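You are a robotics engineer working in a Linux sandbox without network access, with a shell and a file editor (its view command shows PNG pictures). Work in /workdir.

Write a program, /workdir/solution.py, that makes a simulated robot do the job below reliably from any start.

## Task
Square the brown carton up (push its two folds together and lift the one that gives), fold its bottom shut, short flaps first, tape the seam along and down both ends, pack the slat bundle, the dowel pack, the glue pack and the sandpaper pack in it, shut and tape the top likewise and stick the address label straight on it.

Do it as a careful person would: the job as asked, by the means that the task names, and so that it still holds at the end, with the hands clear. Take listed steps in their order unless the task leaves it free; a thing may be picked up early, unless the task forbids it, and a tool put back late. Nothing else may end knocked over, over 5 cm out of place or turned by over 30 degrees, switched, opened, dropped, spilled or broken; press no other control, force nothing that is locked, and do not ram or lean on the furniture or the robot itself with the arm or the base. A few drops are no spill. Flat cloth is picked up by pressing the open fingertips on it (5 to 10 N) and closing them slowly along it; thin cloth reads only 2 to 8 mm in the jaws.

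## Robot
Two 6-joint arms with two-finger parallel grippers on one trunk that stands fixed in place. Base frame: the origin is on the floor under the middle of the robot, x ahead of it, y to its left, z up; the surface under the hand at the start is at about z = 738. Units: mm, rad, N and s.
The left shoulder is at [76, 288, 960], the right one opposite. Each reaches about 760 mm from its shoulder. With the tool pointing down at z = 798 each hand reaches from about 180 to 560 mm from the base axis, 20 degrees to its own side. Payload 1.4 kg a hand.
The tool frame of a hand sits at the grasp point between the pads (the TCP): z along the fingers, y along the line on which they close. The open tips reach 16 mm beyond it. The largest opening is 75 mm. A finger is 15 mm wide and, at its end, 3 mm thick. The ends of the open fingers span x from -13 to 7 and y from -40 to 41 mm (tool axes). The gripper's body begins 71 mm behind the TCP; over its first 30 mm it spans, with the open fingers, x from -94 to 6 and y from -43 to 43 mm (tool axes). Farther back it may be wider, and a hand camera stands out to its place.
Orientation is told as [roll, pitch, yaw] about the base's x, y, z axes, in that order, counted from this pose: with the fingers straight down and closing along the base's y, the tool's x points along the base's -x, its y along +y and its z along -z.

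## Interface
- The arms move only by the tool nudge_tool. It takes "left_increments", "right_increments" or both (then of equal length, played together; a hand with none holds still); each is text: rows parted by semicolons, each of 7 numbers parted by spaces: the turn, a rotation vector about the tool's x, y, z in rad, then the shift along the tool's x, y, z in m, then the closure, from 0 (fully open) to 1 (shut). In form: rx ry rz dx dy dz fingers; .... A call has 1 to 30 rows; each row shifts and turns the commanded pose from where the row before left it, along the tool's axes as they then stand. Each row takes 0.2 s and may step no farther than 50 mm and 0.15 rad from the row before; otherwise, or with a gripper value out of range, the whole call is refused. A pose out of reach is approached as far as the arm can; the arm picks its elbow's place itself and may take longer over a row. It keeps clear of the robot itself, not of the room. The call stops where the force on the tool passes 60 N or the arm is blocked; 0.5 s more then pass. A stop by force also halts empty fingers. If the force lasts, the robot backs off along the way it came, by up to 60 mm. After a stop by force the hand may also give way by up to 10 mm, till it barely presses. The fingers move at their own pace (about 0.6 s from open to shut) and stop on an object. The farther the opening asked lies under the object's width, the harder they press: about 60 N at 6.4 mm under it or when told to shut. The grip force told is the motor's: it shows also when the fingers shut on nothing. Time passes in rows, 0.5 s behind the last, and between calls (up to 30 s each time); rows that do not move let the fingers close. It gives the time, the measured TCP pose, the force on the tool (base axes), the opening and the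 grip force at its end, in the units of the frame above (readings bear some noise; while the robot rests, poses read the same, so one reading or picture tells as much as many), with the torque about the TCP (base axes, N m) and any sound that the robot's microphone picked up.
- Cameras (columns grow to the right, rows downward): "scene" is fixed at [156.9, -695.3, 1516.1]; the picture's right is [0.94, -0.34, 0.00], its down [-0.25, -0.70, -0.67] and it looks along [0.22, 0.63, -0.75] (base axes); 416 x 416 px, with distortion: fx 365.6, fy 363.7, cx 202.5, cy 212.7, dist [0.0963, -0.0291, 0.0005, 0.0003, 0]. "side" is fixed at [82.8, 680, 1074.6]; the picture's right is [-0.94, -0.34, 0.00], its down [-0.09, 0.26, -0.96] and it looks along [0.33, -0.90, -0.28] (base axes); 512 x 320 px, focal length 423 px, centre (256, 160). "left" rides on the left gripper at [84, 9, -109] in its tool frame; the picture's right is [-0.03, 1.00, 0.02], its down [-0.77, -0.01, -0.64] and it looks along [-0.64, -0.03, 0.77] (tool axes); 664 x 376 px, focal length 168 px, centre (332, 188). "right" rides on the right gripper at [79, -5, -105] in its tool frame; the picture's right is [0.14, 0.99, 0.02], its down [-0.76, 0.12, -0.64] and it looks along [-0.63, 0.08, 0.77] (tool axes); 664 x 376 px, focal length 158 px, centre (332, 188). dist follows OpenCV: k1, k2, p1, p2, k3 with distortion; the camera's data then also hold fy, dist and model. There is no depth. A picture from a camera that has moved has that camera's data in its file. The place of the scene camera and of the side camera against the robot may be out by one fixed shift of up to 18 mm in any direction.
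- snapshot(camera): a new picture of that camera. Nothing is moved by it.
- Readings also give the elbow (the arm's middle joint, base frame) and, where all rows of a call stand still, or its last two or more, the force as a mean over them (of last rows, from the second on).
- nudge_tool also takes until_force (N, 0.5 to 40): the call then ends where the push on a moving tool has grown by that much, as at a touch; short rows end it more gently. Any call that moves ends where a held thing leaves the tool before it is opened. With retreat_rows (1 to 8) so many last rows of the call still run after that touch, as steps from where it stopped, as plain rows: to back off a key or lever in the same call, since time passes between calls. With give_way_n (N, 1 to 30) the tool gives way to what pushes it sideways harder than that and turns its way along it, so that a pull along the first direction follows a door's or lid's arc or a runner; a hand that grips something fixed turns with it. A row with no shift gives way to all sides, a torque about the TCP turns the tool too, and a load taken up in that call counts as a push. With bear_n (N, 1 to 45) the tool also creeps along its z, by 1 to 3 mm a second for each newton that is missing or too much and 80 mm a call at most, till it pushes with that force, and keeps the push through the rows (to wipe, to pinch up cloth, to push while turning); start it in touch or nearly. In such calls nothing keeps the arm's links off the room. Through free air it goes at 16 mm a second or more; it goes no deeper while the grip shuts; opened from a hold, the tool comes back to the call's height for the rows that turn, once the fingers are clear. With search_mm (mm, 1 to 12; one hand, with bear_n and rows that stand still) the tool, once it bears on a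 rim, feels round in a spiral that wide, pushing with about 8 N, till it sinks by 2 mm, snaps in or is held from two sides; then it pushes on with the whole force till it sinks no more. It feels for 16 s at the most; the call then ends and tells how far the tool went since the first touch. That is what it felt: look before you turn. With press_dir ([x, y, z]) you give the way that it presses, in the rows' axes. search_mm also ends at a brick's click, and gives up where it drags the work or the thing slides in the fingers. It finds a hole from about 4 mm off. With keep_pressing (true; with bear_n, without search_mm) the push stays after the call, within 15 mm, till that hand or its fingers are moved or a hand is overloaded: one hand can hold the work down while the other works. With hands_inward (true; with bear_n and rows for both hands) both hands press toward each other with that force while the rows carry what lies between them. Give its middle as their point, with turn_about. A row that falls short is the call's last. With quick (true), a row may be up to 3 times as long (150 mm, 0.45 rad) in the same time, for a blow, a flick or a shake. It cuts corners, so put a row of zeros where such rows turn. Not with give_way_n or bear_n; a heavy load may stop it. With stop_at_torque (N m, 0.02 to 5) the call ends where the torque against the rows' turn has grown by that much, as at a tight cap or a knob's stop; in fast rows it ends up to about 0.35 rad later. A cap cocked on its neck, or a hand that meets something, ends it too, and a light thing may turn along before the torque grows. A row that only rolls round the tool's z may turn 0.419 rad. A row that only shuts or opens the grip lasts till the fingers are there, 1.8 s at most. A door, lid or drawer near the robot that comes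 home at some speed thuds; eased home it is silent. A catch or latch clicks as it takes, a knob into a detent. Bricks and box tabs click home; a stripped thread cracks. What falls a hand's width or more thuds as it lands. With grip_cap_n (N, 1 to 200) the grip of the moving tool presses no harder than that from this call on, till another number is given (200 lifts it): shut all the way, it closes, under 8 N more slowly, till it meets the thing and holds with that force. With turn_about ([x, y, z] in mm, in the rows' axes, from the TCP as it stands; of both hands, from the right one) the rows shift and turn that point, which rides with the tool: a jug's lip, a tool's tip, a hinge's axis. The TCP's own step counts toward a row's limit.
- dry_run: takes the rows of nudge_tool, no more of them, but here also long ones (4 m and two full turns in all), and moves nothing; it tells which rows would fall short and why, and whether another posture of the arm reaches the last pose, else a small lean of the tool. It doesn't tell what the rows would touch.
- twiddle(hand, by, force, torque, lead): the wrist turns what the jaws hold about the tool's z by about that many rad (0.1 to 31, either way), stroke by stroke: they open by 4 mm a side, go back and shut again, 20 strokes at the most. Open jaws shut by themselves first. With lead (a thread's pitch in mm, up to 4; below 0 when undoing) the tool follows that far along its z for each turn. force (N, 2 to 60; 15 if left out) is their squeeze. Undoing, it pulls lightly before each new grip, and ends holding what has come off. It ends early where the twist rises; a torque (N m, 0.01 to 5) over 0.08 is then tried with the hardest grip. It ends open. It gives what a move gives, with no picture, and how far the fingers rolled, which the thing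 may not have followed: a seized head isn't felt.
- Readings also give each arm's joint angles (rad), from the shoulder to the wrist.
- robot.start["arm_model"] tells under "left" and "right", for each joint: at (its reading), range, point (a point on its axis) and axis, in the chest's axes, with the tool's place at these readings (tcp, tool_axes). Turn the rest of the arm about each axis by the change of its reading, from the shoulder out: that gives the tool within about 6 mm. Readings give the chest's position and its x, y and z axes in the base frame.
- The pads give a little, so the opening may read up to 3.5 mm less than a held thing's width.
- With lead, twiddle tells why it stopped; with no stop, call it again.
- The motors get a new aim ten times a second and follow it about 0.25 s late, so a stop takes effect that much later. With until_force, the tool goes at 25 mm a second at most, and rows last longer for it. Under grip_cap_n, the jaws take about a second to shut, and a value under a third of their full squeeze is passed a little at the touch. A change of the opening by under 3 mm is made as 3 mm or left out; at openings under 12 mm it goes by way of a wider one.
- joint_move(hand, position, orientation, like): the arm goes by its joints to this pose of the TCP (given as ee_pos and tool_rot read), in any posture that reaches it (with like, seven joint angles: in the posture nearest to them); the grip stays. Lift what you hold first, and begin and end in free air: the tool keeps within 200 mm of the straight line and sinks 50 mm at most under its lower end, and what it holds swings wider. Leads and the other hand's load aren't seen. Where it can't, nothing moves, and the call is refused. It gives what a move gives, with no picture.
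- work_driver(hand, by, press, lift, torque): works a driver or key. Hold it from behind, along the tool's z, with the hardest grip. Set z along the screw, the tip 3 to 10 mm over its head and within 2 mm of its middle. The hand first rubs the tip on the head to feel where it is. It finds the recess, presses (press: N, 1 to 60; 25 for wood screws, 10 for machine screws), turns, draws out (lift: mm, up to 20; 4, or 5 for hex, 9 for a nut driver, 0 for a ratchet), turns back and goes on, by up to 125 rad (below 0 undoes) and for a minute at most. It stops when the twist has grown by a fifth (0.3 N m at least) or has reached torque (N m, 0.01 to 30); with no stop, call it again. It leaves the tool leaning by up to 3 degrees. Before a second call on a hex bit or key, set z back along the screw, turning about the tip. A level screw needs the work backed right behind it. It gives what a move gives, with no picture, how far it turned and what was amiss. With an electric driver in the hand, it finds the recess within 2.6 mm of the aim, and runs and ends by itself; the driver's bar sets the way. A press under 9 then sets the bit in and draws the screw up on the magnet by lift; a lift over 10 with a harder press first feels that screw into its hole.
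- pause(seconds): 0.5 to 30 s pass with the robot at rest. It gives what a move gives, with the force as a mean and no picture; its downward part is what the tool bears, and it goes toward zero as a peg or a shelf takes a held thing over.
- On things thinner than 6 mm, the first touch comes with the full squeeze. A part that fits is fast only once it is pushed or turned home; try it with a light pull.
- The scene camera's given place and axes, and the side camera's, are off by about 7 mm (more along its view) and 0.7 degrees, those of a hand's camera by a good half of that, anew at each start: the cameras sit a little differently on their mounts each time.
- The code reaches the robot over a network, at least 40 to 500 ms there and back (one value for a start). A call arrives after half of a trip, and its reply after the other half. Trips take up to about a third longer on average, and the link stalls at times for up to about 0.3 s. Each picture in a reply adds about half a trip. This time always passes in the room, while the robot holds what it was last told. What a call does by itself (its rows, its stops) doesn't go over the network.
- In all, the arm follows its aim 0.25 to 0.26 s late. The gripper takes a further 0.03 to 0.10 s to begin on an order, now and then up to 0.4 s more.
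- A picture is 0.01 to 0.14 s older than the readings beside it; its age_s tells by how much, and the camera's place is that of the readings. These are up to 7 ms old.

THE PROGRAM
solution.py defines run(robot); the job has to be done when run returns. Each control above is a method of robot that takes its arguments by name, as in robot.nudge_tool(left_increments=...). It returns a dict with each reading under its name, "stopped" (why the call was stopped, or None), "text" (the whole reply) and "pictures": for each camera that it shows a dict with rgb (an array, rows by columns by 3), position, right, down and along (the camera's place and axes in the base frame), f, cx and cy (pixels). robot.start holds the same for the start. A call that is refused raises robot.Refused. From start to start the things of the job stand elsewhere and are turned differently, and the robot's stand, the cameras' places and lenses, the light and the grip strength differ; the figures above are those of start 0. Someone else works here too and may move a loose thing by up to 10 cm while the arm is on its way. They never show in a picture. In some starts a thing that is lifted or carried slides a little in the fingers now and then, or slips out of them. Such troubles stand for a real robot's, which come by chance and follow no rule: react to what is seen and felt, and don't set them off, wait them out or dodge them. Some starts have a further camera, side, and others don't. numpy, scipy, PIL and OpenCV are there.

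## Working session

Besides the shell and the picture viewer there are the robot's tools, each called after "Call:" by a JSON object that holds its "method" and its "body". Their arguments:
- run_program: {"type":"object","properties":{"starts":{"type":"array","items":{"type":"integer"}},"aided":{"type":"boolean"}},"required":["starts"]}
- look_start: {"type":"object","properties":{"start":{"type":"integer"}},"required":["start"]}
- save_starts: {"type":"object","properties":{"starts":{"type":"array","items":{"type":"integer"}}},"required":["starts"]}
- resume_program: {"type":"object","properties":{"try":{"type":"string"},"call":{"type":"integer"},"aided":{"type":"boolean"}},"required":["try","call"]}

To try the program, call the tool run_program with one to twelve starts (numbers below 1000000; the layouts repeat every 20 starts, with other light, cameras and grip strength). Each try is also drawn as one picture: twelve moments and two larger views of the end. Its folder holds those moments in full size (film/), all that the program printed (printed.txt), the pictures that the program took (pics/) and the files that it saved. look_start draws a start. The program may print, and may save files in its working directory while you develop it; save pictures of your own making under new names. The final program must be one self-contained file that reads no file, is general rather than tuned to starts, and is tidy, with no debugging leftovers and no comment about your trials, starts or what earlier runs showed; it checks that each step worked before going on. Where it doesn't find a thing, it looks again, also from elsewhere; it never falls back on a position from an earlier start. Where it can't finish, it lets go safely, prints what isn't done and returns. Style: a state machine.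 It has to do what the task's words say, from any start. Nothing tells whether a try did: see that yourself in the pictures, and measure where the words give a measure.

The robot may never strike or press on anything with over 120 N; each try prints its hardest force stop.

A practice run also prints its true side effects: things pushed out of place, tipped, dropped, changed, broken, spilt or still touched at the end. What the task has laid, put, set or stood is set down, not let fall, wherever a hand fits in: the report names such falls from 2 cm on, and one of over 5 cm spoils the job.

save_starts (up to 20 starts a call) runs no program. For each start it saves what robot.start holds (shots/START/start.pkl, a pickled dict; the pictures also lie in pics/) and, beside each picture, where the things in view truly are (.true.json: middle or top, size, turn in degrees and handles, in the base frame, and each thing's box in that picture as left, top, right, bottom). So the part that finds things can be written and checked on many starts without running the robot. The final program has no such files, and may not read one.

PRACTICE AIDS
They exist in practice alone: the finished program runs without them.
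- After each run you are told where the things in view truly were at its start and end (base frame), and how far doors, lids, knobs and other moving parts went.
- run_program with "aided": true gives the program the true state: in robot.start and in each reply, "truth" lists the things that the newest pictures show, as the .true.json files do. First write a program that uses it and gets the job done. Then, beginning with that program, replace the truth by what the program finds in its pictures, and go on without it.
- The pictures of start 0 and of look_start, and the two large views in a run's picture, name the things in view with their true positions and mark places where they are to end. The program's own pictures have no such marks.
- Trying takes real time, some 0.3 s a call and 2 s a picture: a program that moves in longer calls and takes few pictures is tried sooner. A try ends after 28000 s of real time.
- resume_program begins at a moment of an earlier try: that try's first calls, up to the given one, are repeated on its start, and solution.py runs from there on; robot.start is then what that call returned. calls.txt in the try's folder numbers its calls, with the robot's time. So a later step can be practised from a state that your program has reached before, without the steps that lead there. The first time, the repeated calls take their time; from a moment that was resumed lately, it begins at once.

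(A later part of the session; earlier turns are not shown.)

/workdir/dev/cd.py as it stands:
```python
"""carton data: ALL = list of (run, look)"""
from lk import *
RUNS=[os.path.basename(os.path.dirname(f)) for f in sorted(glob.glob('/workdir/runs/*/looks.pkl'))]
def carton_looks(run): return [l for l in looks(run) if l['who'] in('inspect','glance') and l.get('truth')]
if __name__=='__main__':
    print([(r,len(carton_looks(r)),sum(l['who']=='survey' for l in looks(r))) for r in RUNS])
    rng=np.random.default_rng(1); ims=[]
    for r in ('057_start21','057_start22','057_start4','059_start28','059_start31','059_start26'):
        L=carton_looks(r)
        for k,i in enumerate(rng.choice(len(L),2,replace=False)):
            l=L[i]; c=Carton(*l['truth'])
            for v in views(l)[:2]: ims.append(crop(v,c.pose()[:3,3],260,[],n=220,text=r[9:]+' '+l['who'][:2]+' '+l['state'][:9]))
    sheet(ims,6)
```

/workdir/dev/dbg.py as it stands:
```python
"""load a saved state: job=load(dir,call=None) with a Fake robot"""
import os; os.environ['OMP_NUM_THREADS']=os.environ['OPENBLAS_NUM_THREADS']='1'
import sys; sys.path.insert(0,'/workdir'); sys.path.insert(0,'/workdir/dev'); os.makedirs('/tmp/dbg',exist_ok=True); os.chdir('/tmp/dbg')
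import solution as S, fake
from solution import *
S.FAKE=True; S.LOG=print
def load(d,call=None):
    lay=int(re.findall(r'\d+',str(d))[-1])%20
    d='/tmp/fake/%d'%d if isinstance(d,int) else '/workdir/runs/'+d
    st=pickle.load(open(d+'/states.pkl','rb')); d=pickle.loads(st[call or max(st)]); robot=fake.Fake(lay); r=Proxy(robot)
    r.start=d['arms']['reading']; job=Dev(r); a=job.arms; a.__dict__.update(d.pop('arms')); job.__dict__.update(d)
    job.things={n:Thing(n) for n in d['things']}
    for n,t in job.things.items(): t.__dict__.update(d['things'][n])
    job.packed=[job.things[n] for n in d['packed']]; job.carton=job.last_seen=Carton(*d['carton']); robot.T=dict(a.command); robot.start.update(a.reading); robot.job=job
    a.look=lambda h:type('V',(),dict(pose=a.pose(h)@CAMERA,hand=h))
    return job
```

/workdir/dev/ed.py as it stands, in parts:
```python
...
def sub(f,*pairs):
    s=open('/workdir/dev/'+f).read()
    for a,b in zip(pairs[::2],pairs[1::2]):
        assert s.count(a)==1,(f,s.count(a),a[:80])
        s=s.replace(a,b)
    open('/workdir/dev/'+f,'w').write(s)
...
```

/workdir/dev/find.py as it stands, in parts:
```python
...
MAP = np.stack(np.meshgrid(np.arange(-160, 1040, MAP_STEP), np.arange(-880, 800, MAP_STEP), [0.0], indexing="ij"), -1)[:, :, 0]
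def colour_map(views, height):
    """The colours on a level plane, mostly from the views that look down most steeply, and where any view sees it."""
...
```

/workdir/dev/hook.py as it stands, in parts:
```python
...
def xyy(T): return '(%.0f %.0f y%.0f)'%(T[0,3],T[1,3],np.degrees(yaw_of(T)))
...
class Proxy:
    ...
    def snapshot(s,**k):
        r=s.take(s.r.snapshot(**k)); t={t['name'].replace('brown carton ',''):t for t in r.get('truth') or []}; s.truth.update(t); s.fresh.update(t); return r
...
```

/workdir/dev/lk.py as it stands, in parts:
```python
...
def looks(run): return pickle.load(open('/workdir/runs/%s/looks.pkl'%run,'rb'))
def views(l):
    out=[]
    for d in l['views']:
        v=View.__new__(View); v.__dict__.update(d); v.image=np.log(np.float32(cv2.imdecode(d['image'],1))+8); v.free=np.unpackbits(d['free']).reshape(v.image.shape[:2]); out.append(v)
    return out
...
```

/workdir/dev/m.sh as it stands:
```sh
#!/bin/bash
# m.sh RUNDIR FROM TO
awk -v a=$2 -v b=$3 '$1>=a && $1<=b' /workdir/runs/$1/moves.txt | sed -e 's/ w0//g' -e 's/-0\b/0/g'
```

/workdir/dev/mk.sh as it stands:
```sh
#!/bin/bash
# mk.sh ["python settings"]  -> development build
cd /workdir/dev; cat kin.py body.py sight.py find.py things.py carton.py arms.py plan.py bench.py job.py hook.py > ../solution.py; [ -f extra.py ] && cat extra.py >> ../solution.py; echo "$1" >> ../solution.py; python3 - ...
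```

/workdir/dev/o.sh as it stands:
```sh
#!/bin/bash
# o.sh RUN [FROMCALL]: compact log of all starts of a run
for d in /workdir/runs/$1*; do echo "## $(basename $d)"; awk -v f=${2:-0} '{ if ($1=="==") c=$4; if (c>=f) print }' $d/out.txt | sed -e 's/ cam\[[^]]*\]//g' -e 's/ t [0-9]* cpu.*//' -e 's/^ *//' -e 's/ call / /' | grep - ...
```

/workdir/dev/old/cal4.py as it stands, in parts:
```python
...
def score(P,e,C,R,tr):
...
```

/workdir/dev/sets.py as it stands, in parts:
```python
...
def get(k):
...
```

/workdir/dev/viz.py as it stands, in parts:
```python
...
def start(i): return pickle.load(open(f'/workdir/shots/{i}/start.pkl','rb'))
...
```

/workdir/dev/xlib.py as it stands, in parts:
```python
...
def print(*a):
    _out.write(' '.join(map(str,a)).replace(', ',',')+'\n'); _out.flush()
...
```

View /workdir/pics/z.png

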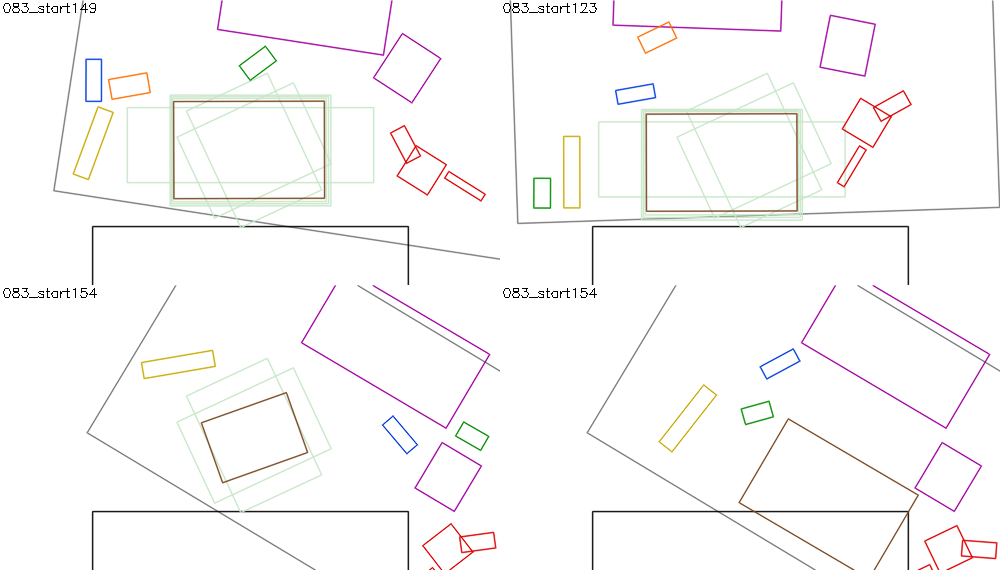

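```bash
cd /workdir/dev; ./o.sh 083_start123 | head -50; ./o.sh 083_start154 | grep -v push\  | head -40;  ./o.sh 083_start154 | tail -12
```

```text
## 083_start123
== survey 0
found tape 2/0.78 labe 1/1.09 dowe 3/0.97 glue 3/0.89 sand 2/0.77 slat 2/0.59 floor err 1.0
== choose_places 32
floor 750.5 C(450 40 y-58 p90 s88|0 0 0 0) flat(340 80 y-90) work(380 -10 y-65) facing(380 -10 y-88)
== lay_out 69
69 plan push it along 29 l az0 tilt0 r az0 tilt10
83 inspect C(349 80 y-90 p90 s87|0 -2 -2 0) q0.68
TROUBLE 88 clear_space the sandpaper pack isn't in the hand 38 <genexpr>>shift_pack>carry_aside>pick
peek 89 axis 90 C(349 83 y-90 p90 s88|0 0 -2 0)  [648 216 23] [365 -89 196]
== recover 89
95 inspect C(348 82 y-90 p90 s88|0 -2 -2 0) q0.69
100 see sandp 2 True (672 242 y130) d41 err [-1 -1 0] fit 0.84/0.77
TROUBLE 105 clear_space the sandpaper pack isn't in the hand 35 <genexpr>>shift_pack>carry_aside>pick
peek 106 axis 90 C(349 83 y-90 p90 s88|0 0 -2 0)  [681 235 28] [371 -90 195]
== recover 106
112 inspect C(347 81 y-90 p90 s87|-1 -2 -3 0) q0.67
117 see sandp 2 True (696 261 y116) d60 err [-1 0 1] fit 0.72/0.77
TROUBLE 117 clear_space there is no room to push it along 2 <genexpr>>shift_pack>rake>shove>plan>plan
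peek 118 axis 90 C(349 83 y-90 p90 s88|0 0 -3 0)  [660 215 77] [372 -87 198]
== recover 118
124 inspect C(347 80 y-90 p90 s87|-1 -2 -1 0) q0.66
TROUBLE 124 clear_space there is no room to push it along 2 <genexpr>>shift_pack>rake>shove>plan>plan
peek 125 axis 90 C(349 82 y-90 p90 s88|0 0 0 0)  [270 104 190] [369 -90 195]
== recover 125
131 inspect C(346 79 y-90 p90 s87|-1 -1 -1 0) q0.65
TROUBLE 131 clear_space there is no room to push it along 2 <genexpr>>shift_pack>rake>shove>plan>plan
peek 132 axis 90 C(349 82 y-90 p90 s88|0 0 0 0)  [265 104 194] [369 -92 195]
== recover 132
138 inspect C(346 81 y-90 p90 s87|-1 -1 -1 0) q0.65
TROUBLE 138 clear_space there is no room to push it along 2 <genexpr>>shift_pack>rake>shove>plan>plan
peek 139 axis 90 C(349 82 y-90 p90 s88|0 0 0 0)  [265 103 194] [368 -89 199]
== recover 139
145 inspect C(346 81 y-90 p90 s87|-1 -1 -1 1) q0.65
== give_up 145
DONE
## 083_start154
== survey 0
found tape 3/0.90 labe 2/1.14 dowe 2/0.88 glue 2/0.78 slat 0/0.65 sand 507/0.18 floor err 1.4
== choose_places 32
floor 734.9 C(202 -219 y-120 p90 s88|0 0 0 0) flat(380 0 y-90) work(380 -10 y-65) facing(380 -10 y-88)
35 see slat  1 True (342 174 y142) d87 err [-1 1 -1] fit 0.51/0.65
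39 see slat  2 True (340 172 y143) d89 err [-3 -1 0] fit 0.73/0.65
TROUBLE 39 clear_space the slat bundle has moved 45 <genexpr>>shift_pack>carry_aside>pick>check_on
== recover 39
45 inspect C(204 -218 y-120 p90 s86|0 0 -1 0) q0.42
== lay_out 82
TROUBLE 91 lay_out the fingers have come down on something 12 slide_carton>shove>feel_table
peek 92 axis 90 C(206 -216 y-120 p90 s88|0 0 0 0)  [418 -88 1] [192 -472 18]
== recover 92
98 inspect C(205 -218 y-121 p90 s85|0 0 -1 0) q0.57
== lay_out 98
TROUBLE 105 lay_out the fingers have come down on something 12 slide_carton>shove>feel_table
peek 106 axis 90 C(206 -216 y-120 p90 s88|0 0 0 0)  [417 -89 2] [191 -472 18]
== recover 106
112 inspect C(206 -219 y-121 p90 s85|0 0 -1 0) q0.57
== lay_out 112
TROUBLE 119 lay_out the fingers have come down on something 12 slide_carton>shove>feel_table
peek 120 axis 90 C(206 -216 y-120 p90 s88|0 0 0 0)  [416 -89 2] [191 -474 18]
== recover 120
126 inspect C(205 -218 y-121 p90 s85|0 0 -1 0) q0.59
== lay_out 126
140 inspect C(307 -88 y-100 p90 s87|0 -1 -2 0) q0.51
== lay_out 140
153 inspect C(381 3 y-90 p90 s87|0 -2 -2 0) q0.56
== square 153
184 inspect C(383 33 y-89 p90 s40|-2 -1 -2 0) q0.57
199 inspect C(381 84 y-90 p90 s0|0 1 -1 0) q0.59
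== square 199
== stand_up 199
200 plan move the carton 24 l az-33 tilt67
215 inspect C(364 7 y-66 p0 s13|-1 -7 -2 2) q0.63
== stand_up 215
== fold_short 215
216 plan crease a flap 26 r az11 tilt45
233 inspect C(365 11 y-66 p0 s12|27 -13 0 -1) q0.68
TROUBLE 430 ready_gun there is no room to move the tape gun 0 shift_gun>plan>plan
peek 431 axis 0 C(374 -11 y-70 p0 s2|93 52 97 53)  [499 111 335] [-97 -500 67]
== recover 431
438 inspect C(374 -11 y-70 p0 s1|92 54 95 53) q0.59
== ready_gun 438
TROUBLE 442 ready_gun there is no room to move the tape gun 0 shift_gun>plan>plan
peek 443 axis 0 C(374 -11 y-70 p0 s2|93 52 97 53)  [497 110 334] [-90 -547 56]
== recover 443
449 inspect C(374 -11 y-70 p0 s1|93 54 95 53) q0.58
== ready_gun 449
== give_up 449
DONE
```

```bash
cd /workdir/dev; cat find.py; cat f1.py sets.py; cat > q2.py <<'E'
from lk import *
L=looks('083_start154'); l=L[0]; vs=views(l)
for k,t in l['truth'].items():
    if 'flap' not in k and 'wall' not in k: print(k,t['centre'],t.get('yaw'),t.get('size'),t.get('tilt'))
j=load('083_start154',32); print({n:xyy(t.pose) for n,t in j.things.items()})
c,seen=colour_map(vs,l['floor']+16)
im=np.uint8(np.clip(np.exp(c)-8,0,255)*seen[...,None]); print(im.shape,MAP[0,0],MAP[-1,-1])
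cv2.imwrite('/workdir/pics/z.png',cv2.resize(im[::-1,::-1,::-1],None,fx=2,fy=2))
E
python3 q2.py
```

```text
# ---------------------------------------------------------------- fitting shapes made of boxes to pictures
def first_hit(eye, rays, poses, halves):
    """How many of its own lengths each ray goes before it meets a box."""
    start = np.einsum("ba,bac->bc", eye - poses[:, :3, 3], poses[:, :3, :3])[:, None]
    slowness = 1 / (rays @ poses[:, :3, :3] + 1e-9)
    middle, span = -start * slowness, halves[:, None] * np.abs(slowness)
    near, far = (middle - span).max(-1), (middle + span).min(-1)
    return np.where((near < far) & (far > 0), near, np.inf).min(0)


def edge_points(halves, spacing):
    """Points along the edges of boxes: the box, the edge's axis and the place in half sizes."""
    rows = np.array([(box, axis, *np.roll(((2 * k + 1) / n - 1, u, v), axis))
                     for (box, axis), n in np.ndenumerate(np.int32(2 * halves / spacing + 0.5))
                     for k in range(n) for u in (-1, 1) for v in (-1, 1)])
    return rows[:, 0].astype(int), rows[:, 1].astype(int), rows[:, 2:]


def tint(red, yellow, light=0.0):
    """Weights for the logarithms of red, green and blue that tell how much redder, yellower and lighter a colour is."""
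    return vec(red, yellow - red, -yellow) + light / 3


OFFSETS = np.arange(-16, 17)
VIEW_PLAY = 2.0                         # mm by which a view may be out of place


def bell(shifts, width):
    return np.exp(-0.5 * ((OFFSETS - np.reshape(shifts, (-1, 1))) / width) ** 2) / (math.sqrt(2 * math.pi) * width)


class Trace(NamedTuple):
    """The pieces of a shape's edges that a view shows, and the odds that each lies so many paces across its way."""
    pieces: np.ndarray
    across: np.ndarray = np.zeros((0, 3))
    weight: np.ndarray = np.zeros(0)
    odds: np.ndarray = np.zeros((0, len(OFFSETS)))


class Shape:
    """Boxes whose poses and half sizes follow from rows of values. Its tint sets it off from what lies behind it."""

    def __init__(self, boxes, example, tint, spacing, inner_edges):
        self.boxes, self.tint, self.spacing, self.inner_edges = boxes, np.float32(tint), spacing, inner_edges
        self.box, self.axis, self.place = edge_points(boxes(np.array([example]))[1][0], spacing)

    def build(self, rows):
        """For each row, the boxes' poses and half sizes and the middles of the pieces of their edges."""
        poses, halves = self.boxes(np.array(rows))
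        own = poses[:, self.box]
        return poses, halves, np.einsum("npab,npb->npa", own[..., :3, :3], self.place * halves[:, self.box]) + own[..., :3, 3]

    def trace(self, view, poses, halves, points, pace):
        eye = view.pose[:3, 3]
        hit = lambda places: first_hit(eye, places - eye, poses, halves)
        ways = poses[self.box, :3, self.axis]
        distance = np.linalg.norm(points - eye, axis=1, keepdims=True)
        across = np.cross((points - eye) / distance, ways)
        weight = np.linalg.norm(across, axis=1, keepdims=True)
        across /= weight
        pieces = np.flatnonzero(view.shows(view.project(points)))
        pieces = pieces[hit(points[pieces]) > 0.998]
        rim = sum(s * np.isfinite(hit(points[pieces] + 4 * s * across[pieces])) for s in (1, -1))
        if not self.inner_edges:
            outer = (rim != 0) & np.isinf(hit(points[pieces] - rim[:, None] * across[pieces]))
            pieces, rim = pieces[outer], rim[outer]
        if not len(pieces):
            return Trace(pieces)
        points, ways, distance, across, weight = (a[pieces] for a in (points, ways, distance, across, weight))
        middle, sights, rim = view.project(points)[:, None], (points - eye) / distance, rim[:, None]
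        along, aside = (view.project(points + way)[:, None] - middle for way in (ways, across))
        pixels = middle + np.float32(pace * np.arange(-18, 19))[:, None] * aside
        colours = sum(view.colours(pixels + k * self.spacing / 4.6 * along) for k in range(-2, 3)) / 5
        grey, tint = colours.mean(-1), colours @ self.tint
        edge = (np.tanh(4 * np.abs(grey[:, 3:-1] - grey[:, 1:-3]))
                + np.tanh(rim * (tint[:, 4:] + tint[:, 3:-1] - tint[:, 1:-3] - tint[:, :-4]))).clip(0) ** 2
        missing = np.where(rim, 0.2, 0.6)
        # Pieces that lie over one another in the picture share their weight.
        overlap = ((1 - np.abs(across @ sights.T) * distance / 9).clip(0) * (across @ across.T) ** 8
                   * (1 - cdist(sights, sights) * distance / (self.spacing * weight + 1)).clip(0))
        return Trace(pieces, across, weight[:, 0] / overlap.sum(1), missing + (1 - missing) * edge / (edge.mean(1, keepdims=True) + 0.01))

    def evidence(self, rows, views, slack=2.5):
        """How strongly the views speak for each row, with edges that may be off by slack mm, and how many pieces they show."""
        pace, totals = slack / 2, []
        for parts in zip(*self.build(rows)):
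            traces = [self.trace(view, *parts, pace) for view in views]
            totals.append(np.sum([(t.weight @ np.log(t.odds @ bell(0, 2)[0]), t.weight.sum()) for t in traces], 0))
        return np.transpose(totals)

    def settle(self, values, spread, views, paces=(3, 1.7, 1)):
        """Draws the edges onto those in the views, and gives the values that do so."""
        count = len(values)
        values, spread, x = np.array(values), np.array(spread), np.zeros(count + 3 * len(views))
        for pace in paces:
            poses, halves, points = self.build(values + spread * (x[:count] + 0.01 * np.eye(count + 1, count, -1)))
            traces = [self.trace(view, poses[0], halves[0], points[0], pace) for view in views]
            slopes = np.vstack([np.c_[np.einsum("kpa,pa->pk", points[1:, t.pieces] - points[0, t.pieces], t.across) / 0.01,
                                      np.kron(own, VIEW_PLAY * t.across)] for t, own in zip(traces, np.eye(len(views)))]) / pace
            odds, weight, first = np.vstack([t.odds for t in traces]), 0.4 * np.hstack([t.weight for t in traces]), x.copy()
            for width in np.geomspace(3.5, 1.6, 10):
                shifts = slopes @ (x - first)
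                shares, misses = (odds - 0.1) * bell(shifts, width), (OFFSETS - shifts[:, None]) / width
                total = shares.sum(1) + 0.1
                pull = (shares * misses).sum(1) / total
                firmness = np.clip(1 + pull ** 2 - ((shares * misses ** 2).sum(1) + 0.1) / total, 0.25, 1)
                x += np.linalg.solve(slopes.T * (weight * firmness) @ slopes / width ** 2 + np.eye(len(x)), slopes.T @ (weight * pull) / width - x)
        return values + spread * x[:count]


MAP_STEP = 4.0
MAP = np.stack(np.meshgrid(np.arange(-160, 1040, MAP_STEP), np.arange(-880, 800, MAP_STEP), [0.0], indexing="ij"), -1)[:, :, 0]


def colour_map(views, height):
    """The colours on a level plane, mostly from the views that look down most steeply, and where any view sees it."""
    total, weights, points = 0.0, 0.0, MAP + (0, 0, height)
    for view in views:
        pixels = view.project(points)
        weight = view.shows(pixels) * ((view.pose[2, 3] - height) ** 2 / ((points - view.pose[:3, 3]) ** 2).sum(-1)) ** 4
        total, weights = total + weight[..., None] * view.colours(pixels), weights + weight
    return np.float32(total / (weights[..., None] + 1e-12)), weights > 1e-5


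def covered(points, boxes, margin=0.0):
    """Which points lie over or under one of these boxes."""
    inside = np.zeros(points.shape[:-1], bool)
    for pose, half in boxes:
        level = about(2, yaw_of(pose))[:3, :2]
        inside |= (np.abs((points - pose[:3, 3]) @ level) < half @ np.abs(pose[:3, :3].T @ level) + margin).all(-1)
    return inside


def spots(boxes, image, valid, allowed, yaws):
    """Where (x, y, yaw) the plan of some boxes stands out from what lies round it, and by how much; the best first."""
    size = int(max(np.linalg.norm(np.abs(pose[:2, 3]) + half[:2]) for pose, half in boxes) / MAP_STEP) + 8
    patch = MAP[:2 * size + 1, :2 * size + 1] - MAP[size, size]
    layers, scores = np.float32(np.dstack([image * valid, image * image * valid, valid])), []
    for yaw in yaws:
        turned, parts = [(about(2, yaw) @ pose, half) for pose, half in boxes], []
        for kernel in (covered(patch, turned, -2), covered(patch, turned, 20) & ~covered(patch, turned, 4)):
            first, second, share = cv2.split(cv2.filter2D(layers, -1, np.float32(kernel / kernel.sum()), borderType=cv2.BORDER_CONSTANT))
            share = np.maximum(share, 1e-3)
            parts.append((first / share, np.sqrt(np.abs(second / share - (first / share) ** 2)), share))
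        (inside, uneven, inside_share), (ring, _, ring_share) = parts
        scores.append(np.where(allowed & (inside_share > 0.5) & (ring_share > 0.3), (inside - ring - 0.5 * uneven) * inside_share, -1))
    score, best = np.max(scores, 0), np.argmax(scores, 0)
    least = max(0.5 * score.max(), 0.03)
    while score.max() > least:
        at = np.unravel_index(score.argmax(), score.shape)
        yield (*MAP[at][:2], yaws[best[at]], score[at])
        score[np.linalg.norm(MAP - MAP[at], axis=-1) < 45] = -1
"""finding on all saved surveys; f1.py [save]"""
from sets import *
_search=Thing.search; MARG={}
def search(s,*a):
    S.NOTE.clear(); r=_search(s,*a)
    if S.NOTE: F=S.NOTE[0]; b=max(F,key=lambda f:f[0]); MARG[s.name]=max([0]+[f[0]/b[0] for f in F if np.linalg.norm(f[2][:3,3]-b[2][:3,3])>25]),b[0]/max(r[2],.01)
    return r
Thing.search=search
def f(k):
    cv2.setNumThreads(1); V,z,table,tr=get(k); t=time.process_time(); o={}
    try: th=Bench.find_all(V,table,KINDS)
    except Trouble as e: print(k,e); return {},0,table,{}
    for n,a in th.items():
        P=true_place(tr,n,z)
        if P is not None: o[n]=np.r_[(a.pose[:2,3]-P[:2,3])@a.pose[:2,:2]+(95*(n=='leaflet'),0),np.degrees(wrap(yaw_of(a.pose)-yaw_of(P),SQUARE)),2*a.half[0]-tr[n]['size'][0] if n in PACKS else 0,a.clarity,MARG[n]]
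    return o,time.process_time()-t,table,{n:(a.pose,a.half) for n,a in th.items()}
if __name__=='__main__':
    K=[k for k in SETS if any(str(k).startswith(a) for a in sys.argv[1:])] or SETS
    R=Pool(2).map(f,K,1); print('time %.0f'%R[0][1]); F=lambda a:' '.join('%.1f'%x for x in a)
    if 'save' in sys.argv: pickle.dump([r[2:] for r in R[:20]],open('/workdir/dev/found.pkl','wb'))
    for n in KINDS:
        I=[i for i in range(len(R)) if n in R[i][0]]; A=np.array([R[i][0][n] for i in I]); m=np.median(A,0); bad=(np.abs(A-m*(n=='leaflet'))[:,:4]>(10,10,6,7)).any(1)
        print(n,len(A),'med',F(m[:4]),'sd',F(A[~bad].std(0)[:4]),'q %.2f min %.2f'%(m[4],A[~bad].min(0)[4]),'rival %.2f'%A[:,5].max(),K[I[A[:,5].argmax()]],'contrast min %.2f'%A[:,6].min())
        for i,a in list(zip(np.array(I)[bad],A[bad]))[:6]: print('    bad',K[i],a[:4],'%.2f'%a[4])
"""cached surveys: get(k) -> views, floor, table, truth"""
from cd import *
import json
from multiprocessing import Pool
C=pickle.load(open('/workdir/dev/cal.pkl','rb')); os.makedirs('/workdir/cache',exist_ok=True)
SETS=list(range(20))+[r for r in RUNS if r>'056' and '== survey' in open('/workdir/runs/%s/out.txt'%r).read()]
NAME={'tape gun':'red tape gun','label':'address label','leaflet':'carton leaflet'}
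def get(k):
    f='/workdir/cache/%s.pkl'%k
    if not os.path.exists(f):
        if isinstance(k,int):
            D,tr=pickle.load(open(glob.glob('/workdir/runs/04[89]_start%d/survey.pkl'%k)[0],'rb')); V=[]
            for d in D: v=View.__new__(View); v.__dict__.update(d); v.image=np.log(np.float32(v.__dict__.pop('rgb'))+8); v.joints={h:q-JOINT_FLEX*weight_torques(MIDDLE_POSTURE) for h,q in v.joints.items()}; V.append(v.place(C[k][0]))
            for g in glob.glob('/workdir/shots/%d/pics/*.true.json'%k):
                for t in json.load(open(g))['things']: tr.setdefault(t['name'],t)
            z=C[k][1]+3; tr={n.replace('brown carton ',''):t for n,t in tr.items()}
        else:
            L=[l for l in looks(k) if l['who']=='survey']; V=views(L[0]); tr=L[0]['truth']; z=L[-1]['floor']+3*(k<'058')
            if L[-1].get('table') is None and tr: z=tr['slat bundle']['centre'][2]-11.5
        pickle.dump(dict(views=pack_views(V),floor=z,table=find_table(V,z),truth=tr),open(f,'wb'))
    l=pickle.load(open(f,'rb')); return views(l),l['floor'],l['table'],l['truth']
def true_place(tr,n,z):
    if n=='flat carton': c=true_carton(tr,Carton(0,0,z,-SQUARE),False)[0]; return placed(c.x,c.y,z,c.yaw)
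    t=tr.get(NAME.get(n,n)); return t and placed(*t['centre'][:2],z,rad(t['yaw']))
def one(k): cv2.setNumThreads(1); get(k)
if __name__=='__main__': Pool(2).map(one,SETS,1); print(len(SETS))
brown carton [249.0, -142.0, 735.0] -121.0 [240.0, 101.0, 4.0] 0
slat bundle [428.0, 175.0, 745.0] 142.0 [200.0, 45.0, 23.0] 0Traceback (most recent call last):
  File "/workdir/dev/q2.py", line 4, in <module>
    if 'flap' not in k and 'wall' not in k: print(k,t['centre'],t.get('yaw'),t.get('size'),t.get('tilt'))
                                                    ~^^^^^^^^^^
KeyError: 'centre'
```

View /workdir/pics/z.png

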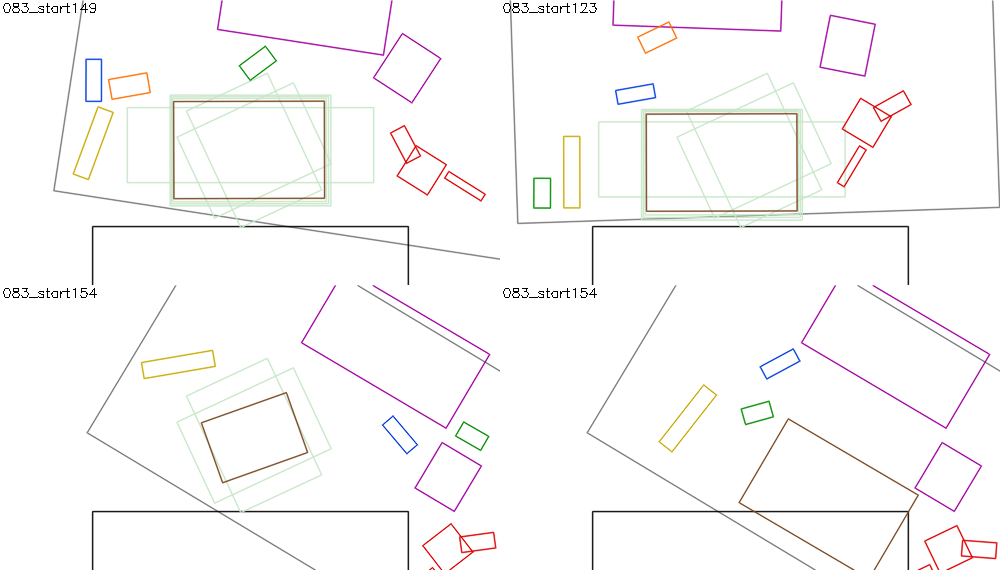

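```bash
cd /workdir/dev; sed -i "s/print(k,t\['centre'\]/print(k,t.get('centre')/" q2.py; python3 q2.py
```

```text
brown carton [249.0, -142.0, 735.0] -121.0 [240.0, 101.0, 4.0] 0
slat bundle [428.0, 175.0, 745.0] 142.0 [200.0, 45.0, 23.0] 0
inside None -121.0 [228.0, 158.0] None
dowel pack [444.0, -17.0, 749.0] -74.0 [82.0, 46.0, 31.0] 0
glue pack [581.0, -81.0, 750.0] -62.0 [106.0, 38.0, 33.0] 0
sandpaper pack [413.0, -267.0, 745.0] -138.0 [96.0, 50.0, 23.0] 0
address label [254.0, -546.0, 809.0] -121.0 [76.0, 114.0, 0.0] 0
label feeder [277.0, -559.0, 771.0] -121.0 [120.0, 118.0, 75.0] 0
carton leaflet [605.0, -393.0, 866.0] -121.0 [420.0, 193.0, 265.0] 0
red tape gun [36.0, -530.0, 763.0] -53.0 [307.0, 125.0, 58.0] 0
{'tape gun': '(38 -527 y-64)', 'label': '(252 -547 y-31)', 'leaflet': '(546 -361 y-31)', 'dowel pack': '(443 -19 y106)', 'glue pack': '(580 -83 y118)', 'slat bundle': '(428 175 y142)', 'sandpaper pack': '(-46 -483 y123)'}
(300, 420, 3) [-160 -880 0] [1036 796 0]
```

View /workdir/pics/z.png

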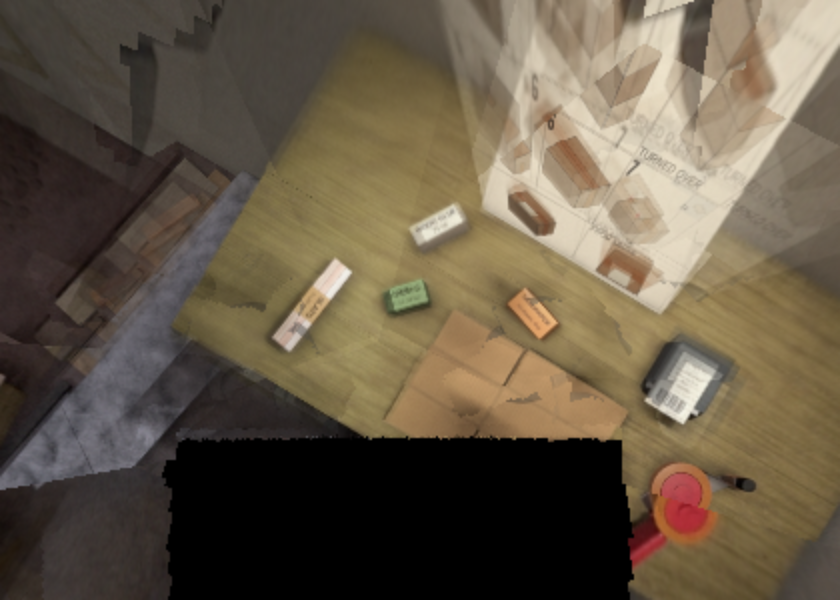

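```bash
cd /workdir/dev; ./m.sh 083_start123 83 106; grep -n "sandp" /workdir/runs/083_start123/out.txt | cut -c1-150; cat > q3.py <<'E'
from lk import *
L=looks('083_start123'); 
for k,t in L[0]['truth'].items():
    if 'pack' in k: print(k,t.get('centre'),t.get('yaw'),t.get('size'))
j=load('083_start123',83); p=j.things['sandpaper pack']; print(p.half*2,xyy(p.pose))
E
python3 q3.py; grep -h -B3 "isn't in the hand" /workdir/runs/0[678]*/out.txt | grep -e plan -e TROUBLE | cut -c1-120
```

```text
84 l [388 182 165] e[-2 1 -3] F[0 0 -1] w75
85 l [637 207 75] e[-3 -3 5] F[1 0 -1] w75
87 l [646 216 22] e[-2 -1 4] F[-1 0 1] w75
88 l [648 216 23] e[1 -1 6] F[-1 0 -1]
90 l [632 216 80] e[3 0 -1] F[2 0 0]
91 r [340 -134 220] e[1 1 -4] F[0 1 0]
92 l [445 253 163] e[1 1 1] F[2 0 0]
94 r [371 -90 195] e[-2 -1 -2] F[1 0 0]
96 l [515 221 108] e[-4 2 3] F[-2 0 0]
98 l [563 212 78] e[-30 -4 3] F[1 0 0]
99 l [593 217 78] e[-1 1 3] F[-1 0 0]
101 l [593 217 78] e[-1 1 4] F[0 0 0] w75
102 l [674 224 76] e[0 -1 5] F[-1 0 0] w75
104 l [677 236 21] e[-3 0 3] F[-2 0 -1] w75
105 l [681 235 28] e[1 -2 9] F[0 0 -1]
23:   83 plan move the sandpaper pack 38 l az-31 tilt32 cam[-5 7 -5]
24:   86 see sandp 1 True (638 225 y129) d2 err [-2 2 -0] fit 0.77/0.77
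25:TROUBLE 88 clear_space the sandpaper pack isn't in the hand 38 <genexpr>>shift_pack>carry_aside>pick
29:   100 see sandp 2 True (672 242 y130) d41 err [-1 -1 0] fit 0.84/0.77
31:   100 plan move the sandpaper pack 35 l az-37 tilt43 cam[-4 7 -7]
32:   103 see sandp 1 True (669 247 y130) d6 err [-4 4 0] fit 0.78/0.77
33:TROUBLE 105 clear_space the sandpaper pack isn't in the hand 35 <genexpr>>shift_pack>carry_aside>pick
37:   117 see sandp 2 True (696 261 y116) d60 err [-1 0 1] fit 0.72/0.77
dowel pack [347.0, 347.0, 765.0] 50.0 [83.0, 47.0, 31.0]
glue pack [472.0, 388.0, 766.0] 159.0 [107.0, 39.0, 33.0]
sandpaper pack [640.0, 223.0, 761.0] -51.0 [97.0, 51.0, 23.0]
[97 50 24] (639 225 y129)
   475 plan pack the slat bundle 50 l az0 tilt15 cam[-10 -0 -3]
TROUBLE 480 pack the slat bundle isn't in the hand 50 pick
   69 plan move the dowel pack 42 l az43 tilt15 cam[-7 -7 -3]
TROUBLE 74 clear_space the dowel pack isn't in the hand 42 shift_pack>pick
   542 plan pack the glue pack 34 l az53 tilt19 cam[1 -10 -3]
TROUBLE 548 pack the glue pack isn't in the hand 34 pick
   551 plan pack the sandpaper pack 30 l az-22 tilt19 cam[-4 9 -3]
TROUBLE 556 pack the sandpaper pack isn't in the hand 30 pick
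   82 plan move the sandpaper pack 43 l az-8 tilt12 cam[-1 -10 0]
TROUBLE 88 clear_space the sandpaper pack isn't in the hand 43 <genexpr>>shift_pack>carry_aside>pick
   546 plan pack the sandpaper pack 34 l az-62 tilt19 cam[2 9 -3]
TROUBLE 551 pack the sandpaper pack isn't in the hand 34 pick
   504 plan move the tape gun 46 r az112 tilt15 cam[-4 9 3]
TROUBLE 510 ready_gun the tape gun isn't in the hand 46 right_gun>shift_gun>pick
   146 plan upset 40 r az-153 tilt39 cam[-2 10 -2]
TROUBLE 151 x_upset the tape gun isn't in the hand 40 pick
   155 plan upset 24 r az-138 tilt39 cam[4 -9 2]
TROUBLE 161 x_upset the tape gun isn't in the hand 24 pick
   83 plan move the sandpaper pack 38 l az-31 tilt32 cam[-5 7 -5]
TROUBLE 88 clear_space the sandpaper pack isn't in the hand 38 <genexpr>>shift_pack>carry_aside>pick
   100 plan move the sandpaper pack 35 l az-37 tilt43 cam[-4 7 -7]
TROUBLE 105 clear_space the sandpaper pack isn't in the hand 35 <genexpr>>shift_pack>carry_aside>pick
```

```bash
cd /workdir/dev; cat ed.py | head -20; cat cd.py | head -12; python3 - <<'E'
from ed import *
sub('find.py','least = max(0.5 * score.max(), 0.03)','least = max(0.3 * score.max(), 0.03)')
E
./mk.sh "TROUBLES=30"; mkdir -p /tmp/f1; cp /workdir/solution.py /tmp/f1/solution.py
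(nohup python3 f1.py 07 08 > /tmp/f1/out.txt 2>&1 &) ; sleep 8
cat > /workdir/solution.py <<'E'
def run(robot):
    for c in ("left","right","scene"):
        r=robot.snapshot(camera=c)
        print([t for t in r.get("truth") or [] if "sand" in t["name"]], r.get("left_ee_pos"))
    print(robot.start["left_ee_pos"],robot.start["left_tool_rot"])
E
```

```text
"""tiny edit helper"""
def sub(f,*pairs):
    s=open('/workdir/dev/'+f).read()
    for a,b in zip(pairs[::2],pairs[1::2]):
        assert s.count(a)==1,(f,s.count(a),a[:80])
        s=s.replace(a,b)
    open('/workdir/dev/'+f,'w').write(s)
def cut(f,a,b,new):
    """replace from the start of a up to the start of b (None = end of file)"""
    s=open('/workdir/dev/'+f).read(); assert s.count(a)==1,(f,s.count(a),a[:80]); i=s.index(a); j=s.index(b,i+1) if b else len(s)
    open('/workdir/dev/'+f,'w').write(s[:i]+new+s[j:])
"""carton data: ALL = list of (run, look)"""
from lk import *
RUNS=[os.path.basename(os.path.dirname(f)) for f in sorted(glob.glob('/workdir/runs/*/looks.pkl'))]
def carton_looks(run): return [l for l in looks(run) if l['who'] in('inspect','glance') and l.get('truth')]
if __name__=='__main__':
    print([(r,len(carton_looks(r)),sum(l['who']=='survey' for l in looks(r))) for r in RUNS])
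    rng=np.random.default_rng(1); ims=[]
    for r in ('057_start21','057_start22','057_start4','059_start28','059_start31','059_start26'):
        L=carton_looks(r)
        for k,i in enumerate(rng.choice(len(L),2,replace=False)):
            l=L[i]; c=Carton(*l['truth'])
            for v in views(l)[:2]: ims.append(crop(v,c.pose()[:3,3],260,[],n=220,text=r[9:]+' '+l['who'][:2]+' '+l['state'][:9]))
```

Call:
{"method": "resume_program", "body": {"try": "083_start142", "call": 515, "aided": true}}

```text
start 142: the program ran to its end; ended at 1159 s after 3 calls; force stops 0; side effects: sand pack is still touched; picture: runs/084_start142/film.png
truly, at the start (base frame, mm): brown carton middle [310.0, -5.0, 750.0], turned -101.0 degrees; slat bundle middle [300.0, 189.0, 760.0], turned 173.0 degrees; brown carton inside top [267.0, 4.0, 837.0], turned -101.0 degrees; dowel pack middle [563.0, 44.0, 764.0], turned 70.0 degrees; glue pack middle [467.0, 284.0, 765.0], turned -17.0 degrees; sandpaper pack middle [375.0, 353.0, 760.0], turned -146.0 degrees; address label middle [450.0, -384.0, 824.0], turned -101.0 degrees; brown carton back wall middle [278.0, -172.0, 760.0], turned to 178.0 degrees (shut 90.0, open 0.0); brown carton left wall middle [317.0, 29.0, 757.0], turned to 2.0 degrees (shut 90.0, open 0.0); brown carton back bottom flap middle [185.0, -154.0, 760.0], turned to 0.0 degrees (shut 90.0, open 0.0); brown carton front bottom flap middle [218.0, 13.0, 750.0], turned to 0.0 degrees (shut 90.0, open 0.0); brown carton left bottom flap middle [229.0, 47.0, 757.0], turned to 0.0 degrees (shut 90.0, open 0.0); brown carton left top flap middle [405.0, 12.0, 757.0], turned to 0.0 degrees (shut 90.0, open 0.0); brown carton back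 top flap middle [370.0, -190.0, 760.0], turned to 0.0 degrees (shut 90.0, open 0.0); brown carton front top flap middle [402.0, -23.0, 750.0], turned to 0.0 degrees (shut 90.0, open 0.0); red tape gun middle [244.0, -445.0, 777.0], turned 3.0 degrees
truly, at the end (base frame, mm): brown carton middle [288.0, -44.0, 801.0], turned 112.0 degrees; slat bundle middle [340.0, -25.0, 768.0], turned 112.0 degrees; brown carton inside top [368.0, -12.0, 756.0], turned 112.0 degrees; dowel pack middle [561.0, 237.0, 764.0], turned 100.0 degrees; glue pack middle [479.0, 378.0, 765.0], turned 100.0 degrees; sandpaper pack middle [407.0, -27.0, 977.0], turned -62.0 degrees; address label middle [450.0, -384.0, 824.0], turned -101.0 degrees; brown carton back top flap middle [451.0, 25.0, 894.0], turned to -4.8 degrees (shut 90.0, open 0.0); brown carton left top flap middle [414.0, -122.0, 891.0], turned to 0.9 degrees (shut 90.0, open 0.0); brown carton front top flap middle [288.0, -44.0, 895.0], turned to 0.5 degrees (shut 90.0, open 0.0); brown carton right top flap middle [322.0, 102.0, 891.0], turned to 1.2 degrees (shut 90.0, open 0.0); brown carton back wall middle [448.0, 24.0, 801.0], turned to 91.0 degrees (shut 90.0, open 0.0); brown carton left wall middle [414.0, -123.0, 801.0], turned to 89.0 degrees (shut 90.0, open 0.0); brown carton right wall middle [322.0, 103.0, 801.0], turned to 89.0 degrees (shut 90.0, open 0.0); brown carton back bottom flap middle [408.0, 8.0, 750.0], turned to 90.3 degrees (shut 90.0, open 0.0); brown carton left bottom flap middle [397.0, -83.0, 754.0], turned to 90.2 degrees (shut 90.0, open 0.0)
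truly, parts that move: brown carton back wall turns from 90 (shut) to 0 (open) degrees: 178 at the start, 45 to 178 on the way, 91 at the end; brown carton left wall turns from 90 (shut) to 0 (open) degrees: 2 at the start, 2 to 135 on the way, 89 at the end; brown carton back bottom flap turns from 90 (shut) to 0 (open) degrees: 0 at the start, -21.4 to 90.4 on the way, 90.3 at the end; brown carton front bottom flap turns from 90 (shut) to 0 (open) degrees: 0 at the start, -4.1 to 90.5 on the way, 90.3 at the end; brown carton left bottom flap turns from 90 (shut) to 0 (open) degrees: 0 at the start, 0 to 161.9 on the way, 90.2 at the end; brown carton left top flap turns from 90 (shut) to 0 (open) degrees: 0 at the start, 0 to 0.9 on the way, 0.9 at the end; brown carton back top flap turns from 90 (shut) to 0 (open) degrees: 0 at the start, -20.7 to 3.7 on the way, -4.8 at the end; brown carton front top flap turns from 90 (shut) to 0 (open) degrees: 0 at the start, -0.3 to 2.7 on the way, 0.5 at the end
[{'name': 'sandpaper pack', 'centre': [407.0, -27.0, 977.0], 'size': [99.0, 52.0, 24.0], 'yaw': -62.0, 'tilt': 18, 'foot_top_z': [949.0, 1006.0]}] None
[{'name': 'sandpaper pack', 'centre': [407.0, -27.0, 977.0], 'size': [99.0, 52.0, 24.0], 'yaw': -62.0, 'tilt': 18, 'foot_top_z': [949.0, 1006.0]}] None
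[{'name': 'sandpaper pack', 'centre': [407.0, -27.0, 977.0], 'size': [99.0, 52.0, 24.0], 'yaw': -62.0, 'tilt': 18, 'foot_top_z': [949.0, 1006.0]}] None
[394.6, -26.2, 998.3] [0.239, -0.489, -1.231]
```

```bash
cd /workdir/runs/084_start142; ls pics film; python3 - <<'E'
import cv2,glob,numpy as np
f=sorted(glob.glob('/workdir/runs/084_start142/pics/*left.png'))[-1]
im=cv2.imread(f); cv2.imwrite('/workdir/pics/z.png',cv2.resize(im[90:376,150:520],None,fx=2,fy=2))
E
cat /tmp/f1/out.txt
```

```text
film:
00_0s.png
01_44s.png
02_98s.png
03_152s.png
04_218s.png
05_306s.png
06_383s.png
07_531s.png
08_732s.png
09_959s.png
10_1073s.png
11_1159s.png

pics:
569_left.json
569_left.png
570_right.json
570_right.png
571_scene.json
571_scene.png
time 19
tape gun 73 med 0.0 -0.8 -0.0 0.0 sd 1.4 1.2 0.4 0.0 q 0.81 min 0.65 rival 0.70 070_start54 contrast min 0.16
    bad 083_start154 [-2 3 -11 0] 0.90
flat carton 73 med 0.8 -1.4 0.2 0.0 sd 1.1 0.9 0.2 0.0 q 1.08 min 0.92 rival 0.43 071_start88 contrast min 0.07
label 73 med -1.3 -1.6 -0.1 0.0 sd 1.4 1.2 0.4 0.0 q 1.09 min 0.88 rival 0.11 072_start110 contrast min 0.33
leaflet 38 med 30.8 -2.5 0.1 0.0 sd 1.5 1.9 0.3 0.0 q 0.57 min 0.46 rival 0.18 078_start18 contrast min 0.10
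dowel pack 73 med 0.7 -0.4 -0.2 -0.2 sd 1.2 1.4 0.4 0.5 q 0.91 min 0.75 rival 0.32 070_start64 contrast min 0.28
sandpaper pack 73 med 0.4 0.6 -0.0 0.3 sd 1.4 1.5 0.3 0.5 q 0.88 min 0.73 rival 0.24 079_start10 contrast min 0.13
slat bundle 73 med 0.1 1.0 -0.0 0.8 sd 1.1 1.4 0.3 0.6 q 0.59 min 0.43 rival 0.33 071_start82 contrast min 0.36
glue pack 73 med -0.2 0.0 -0.1 -0.1 sd 1.4 1.4 0.4 0.7 q 0.74 min 0.50 rival 0.56 071_start84 contrast min 0.36
```

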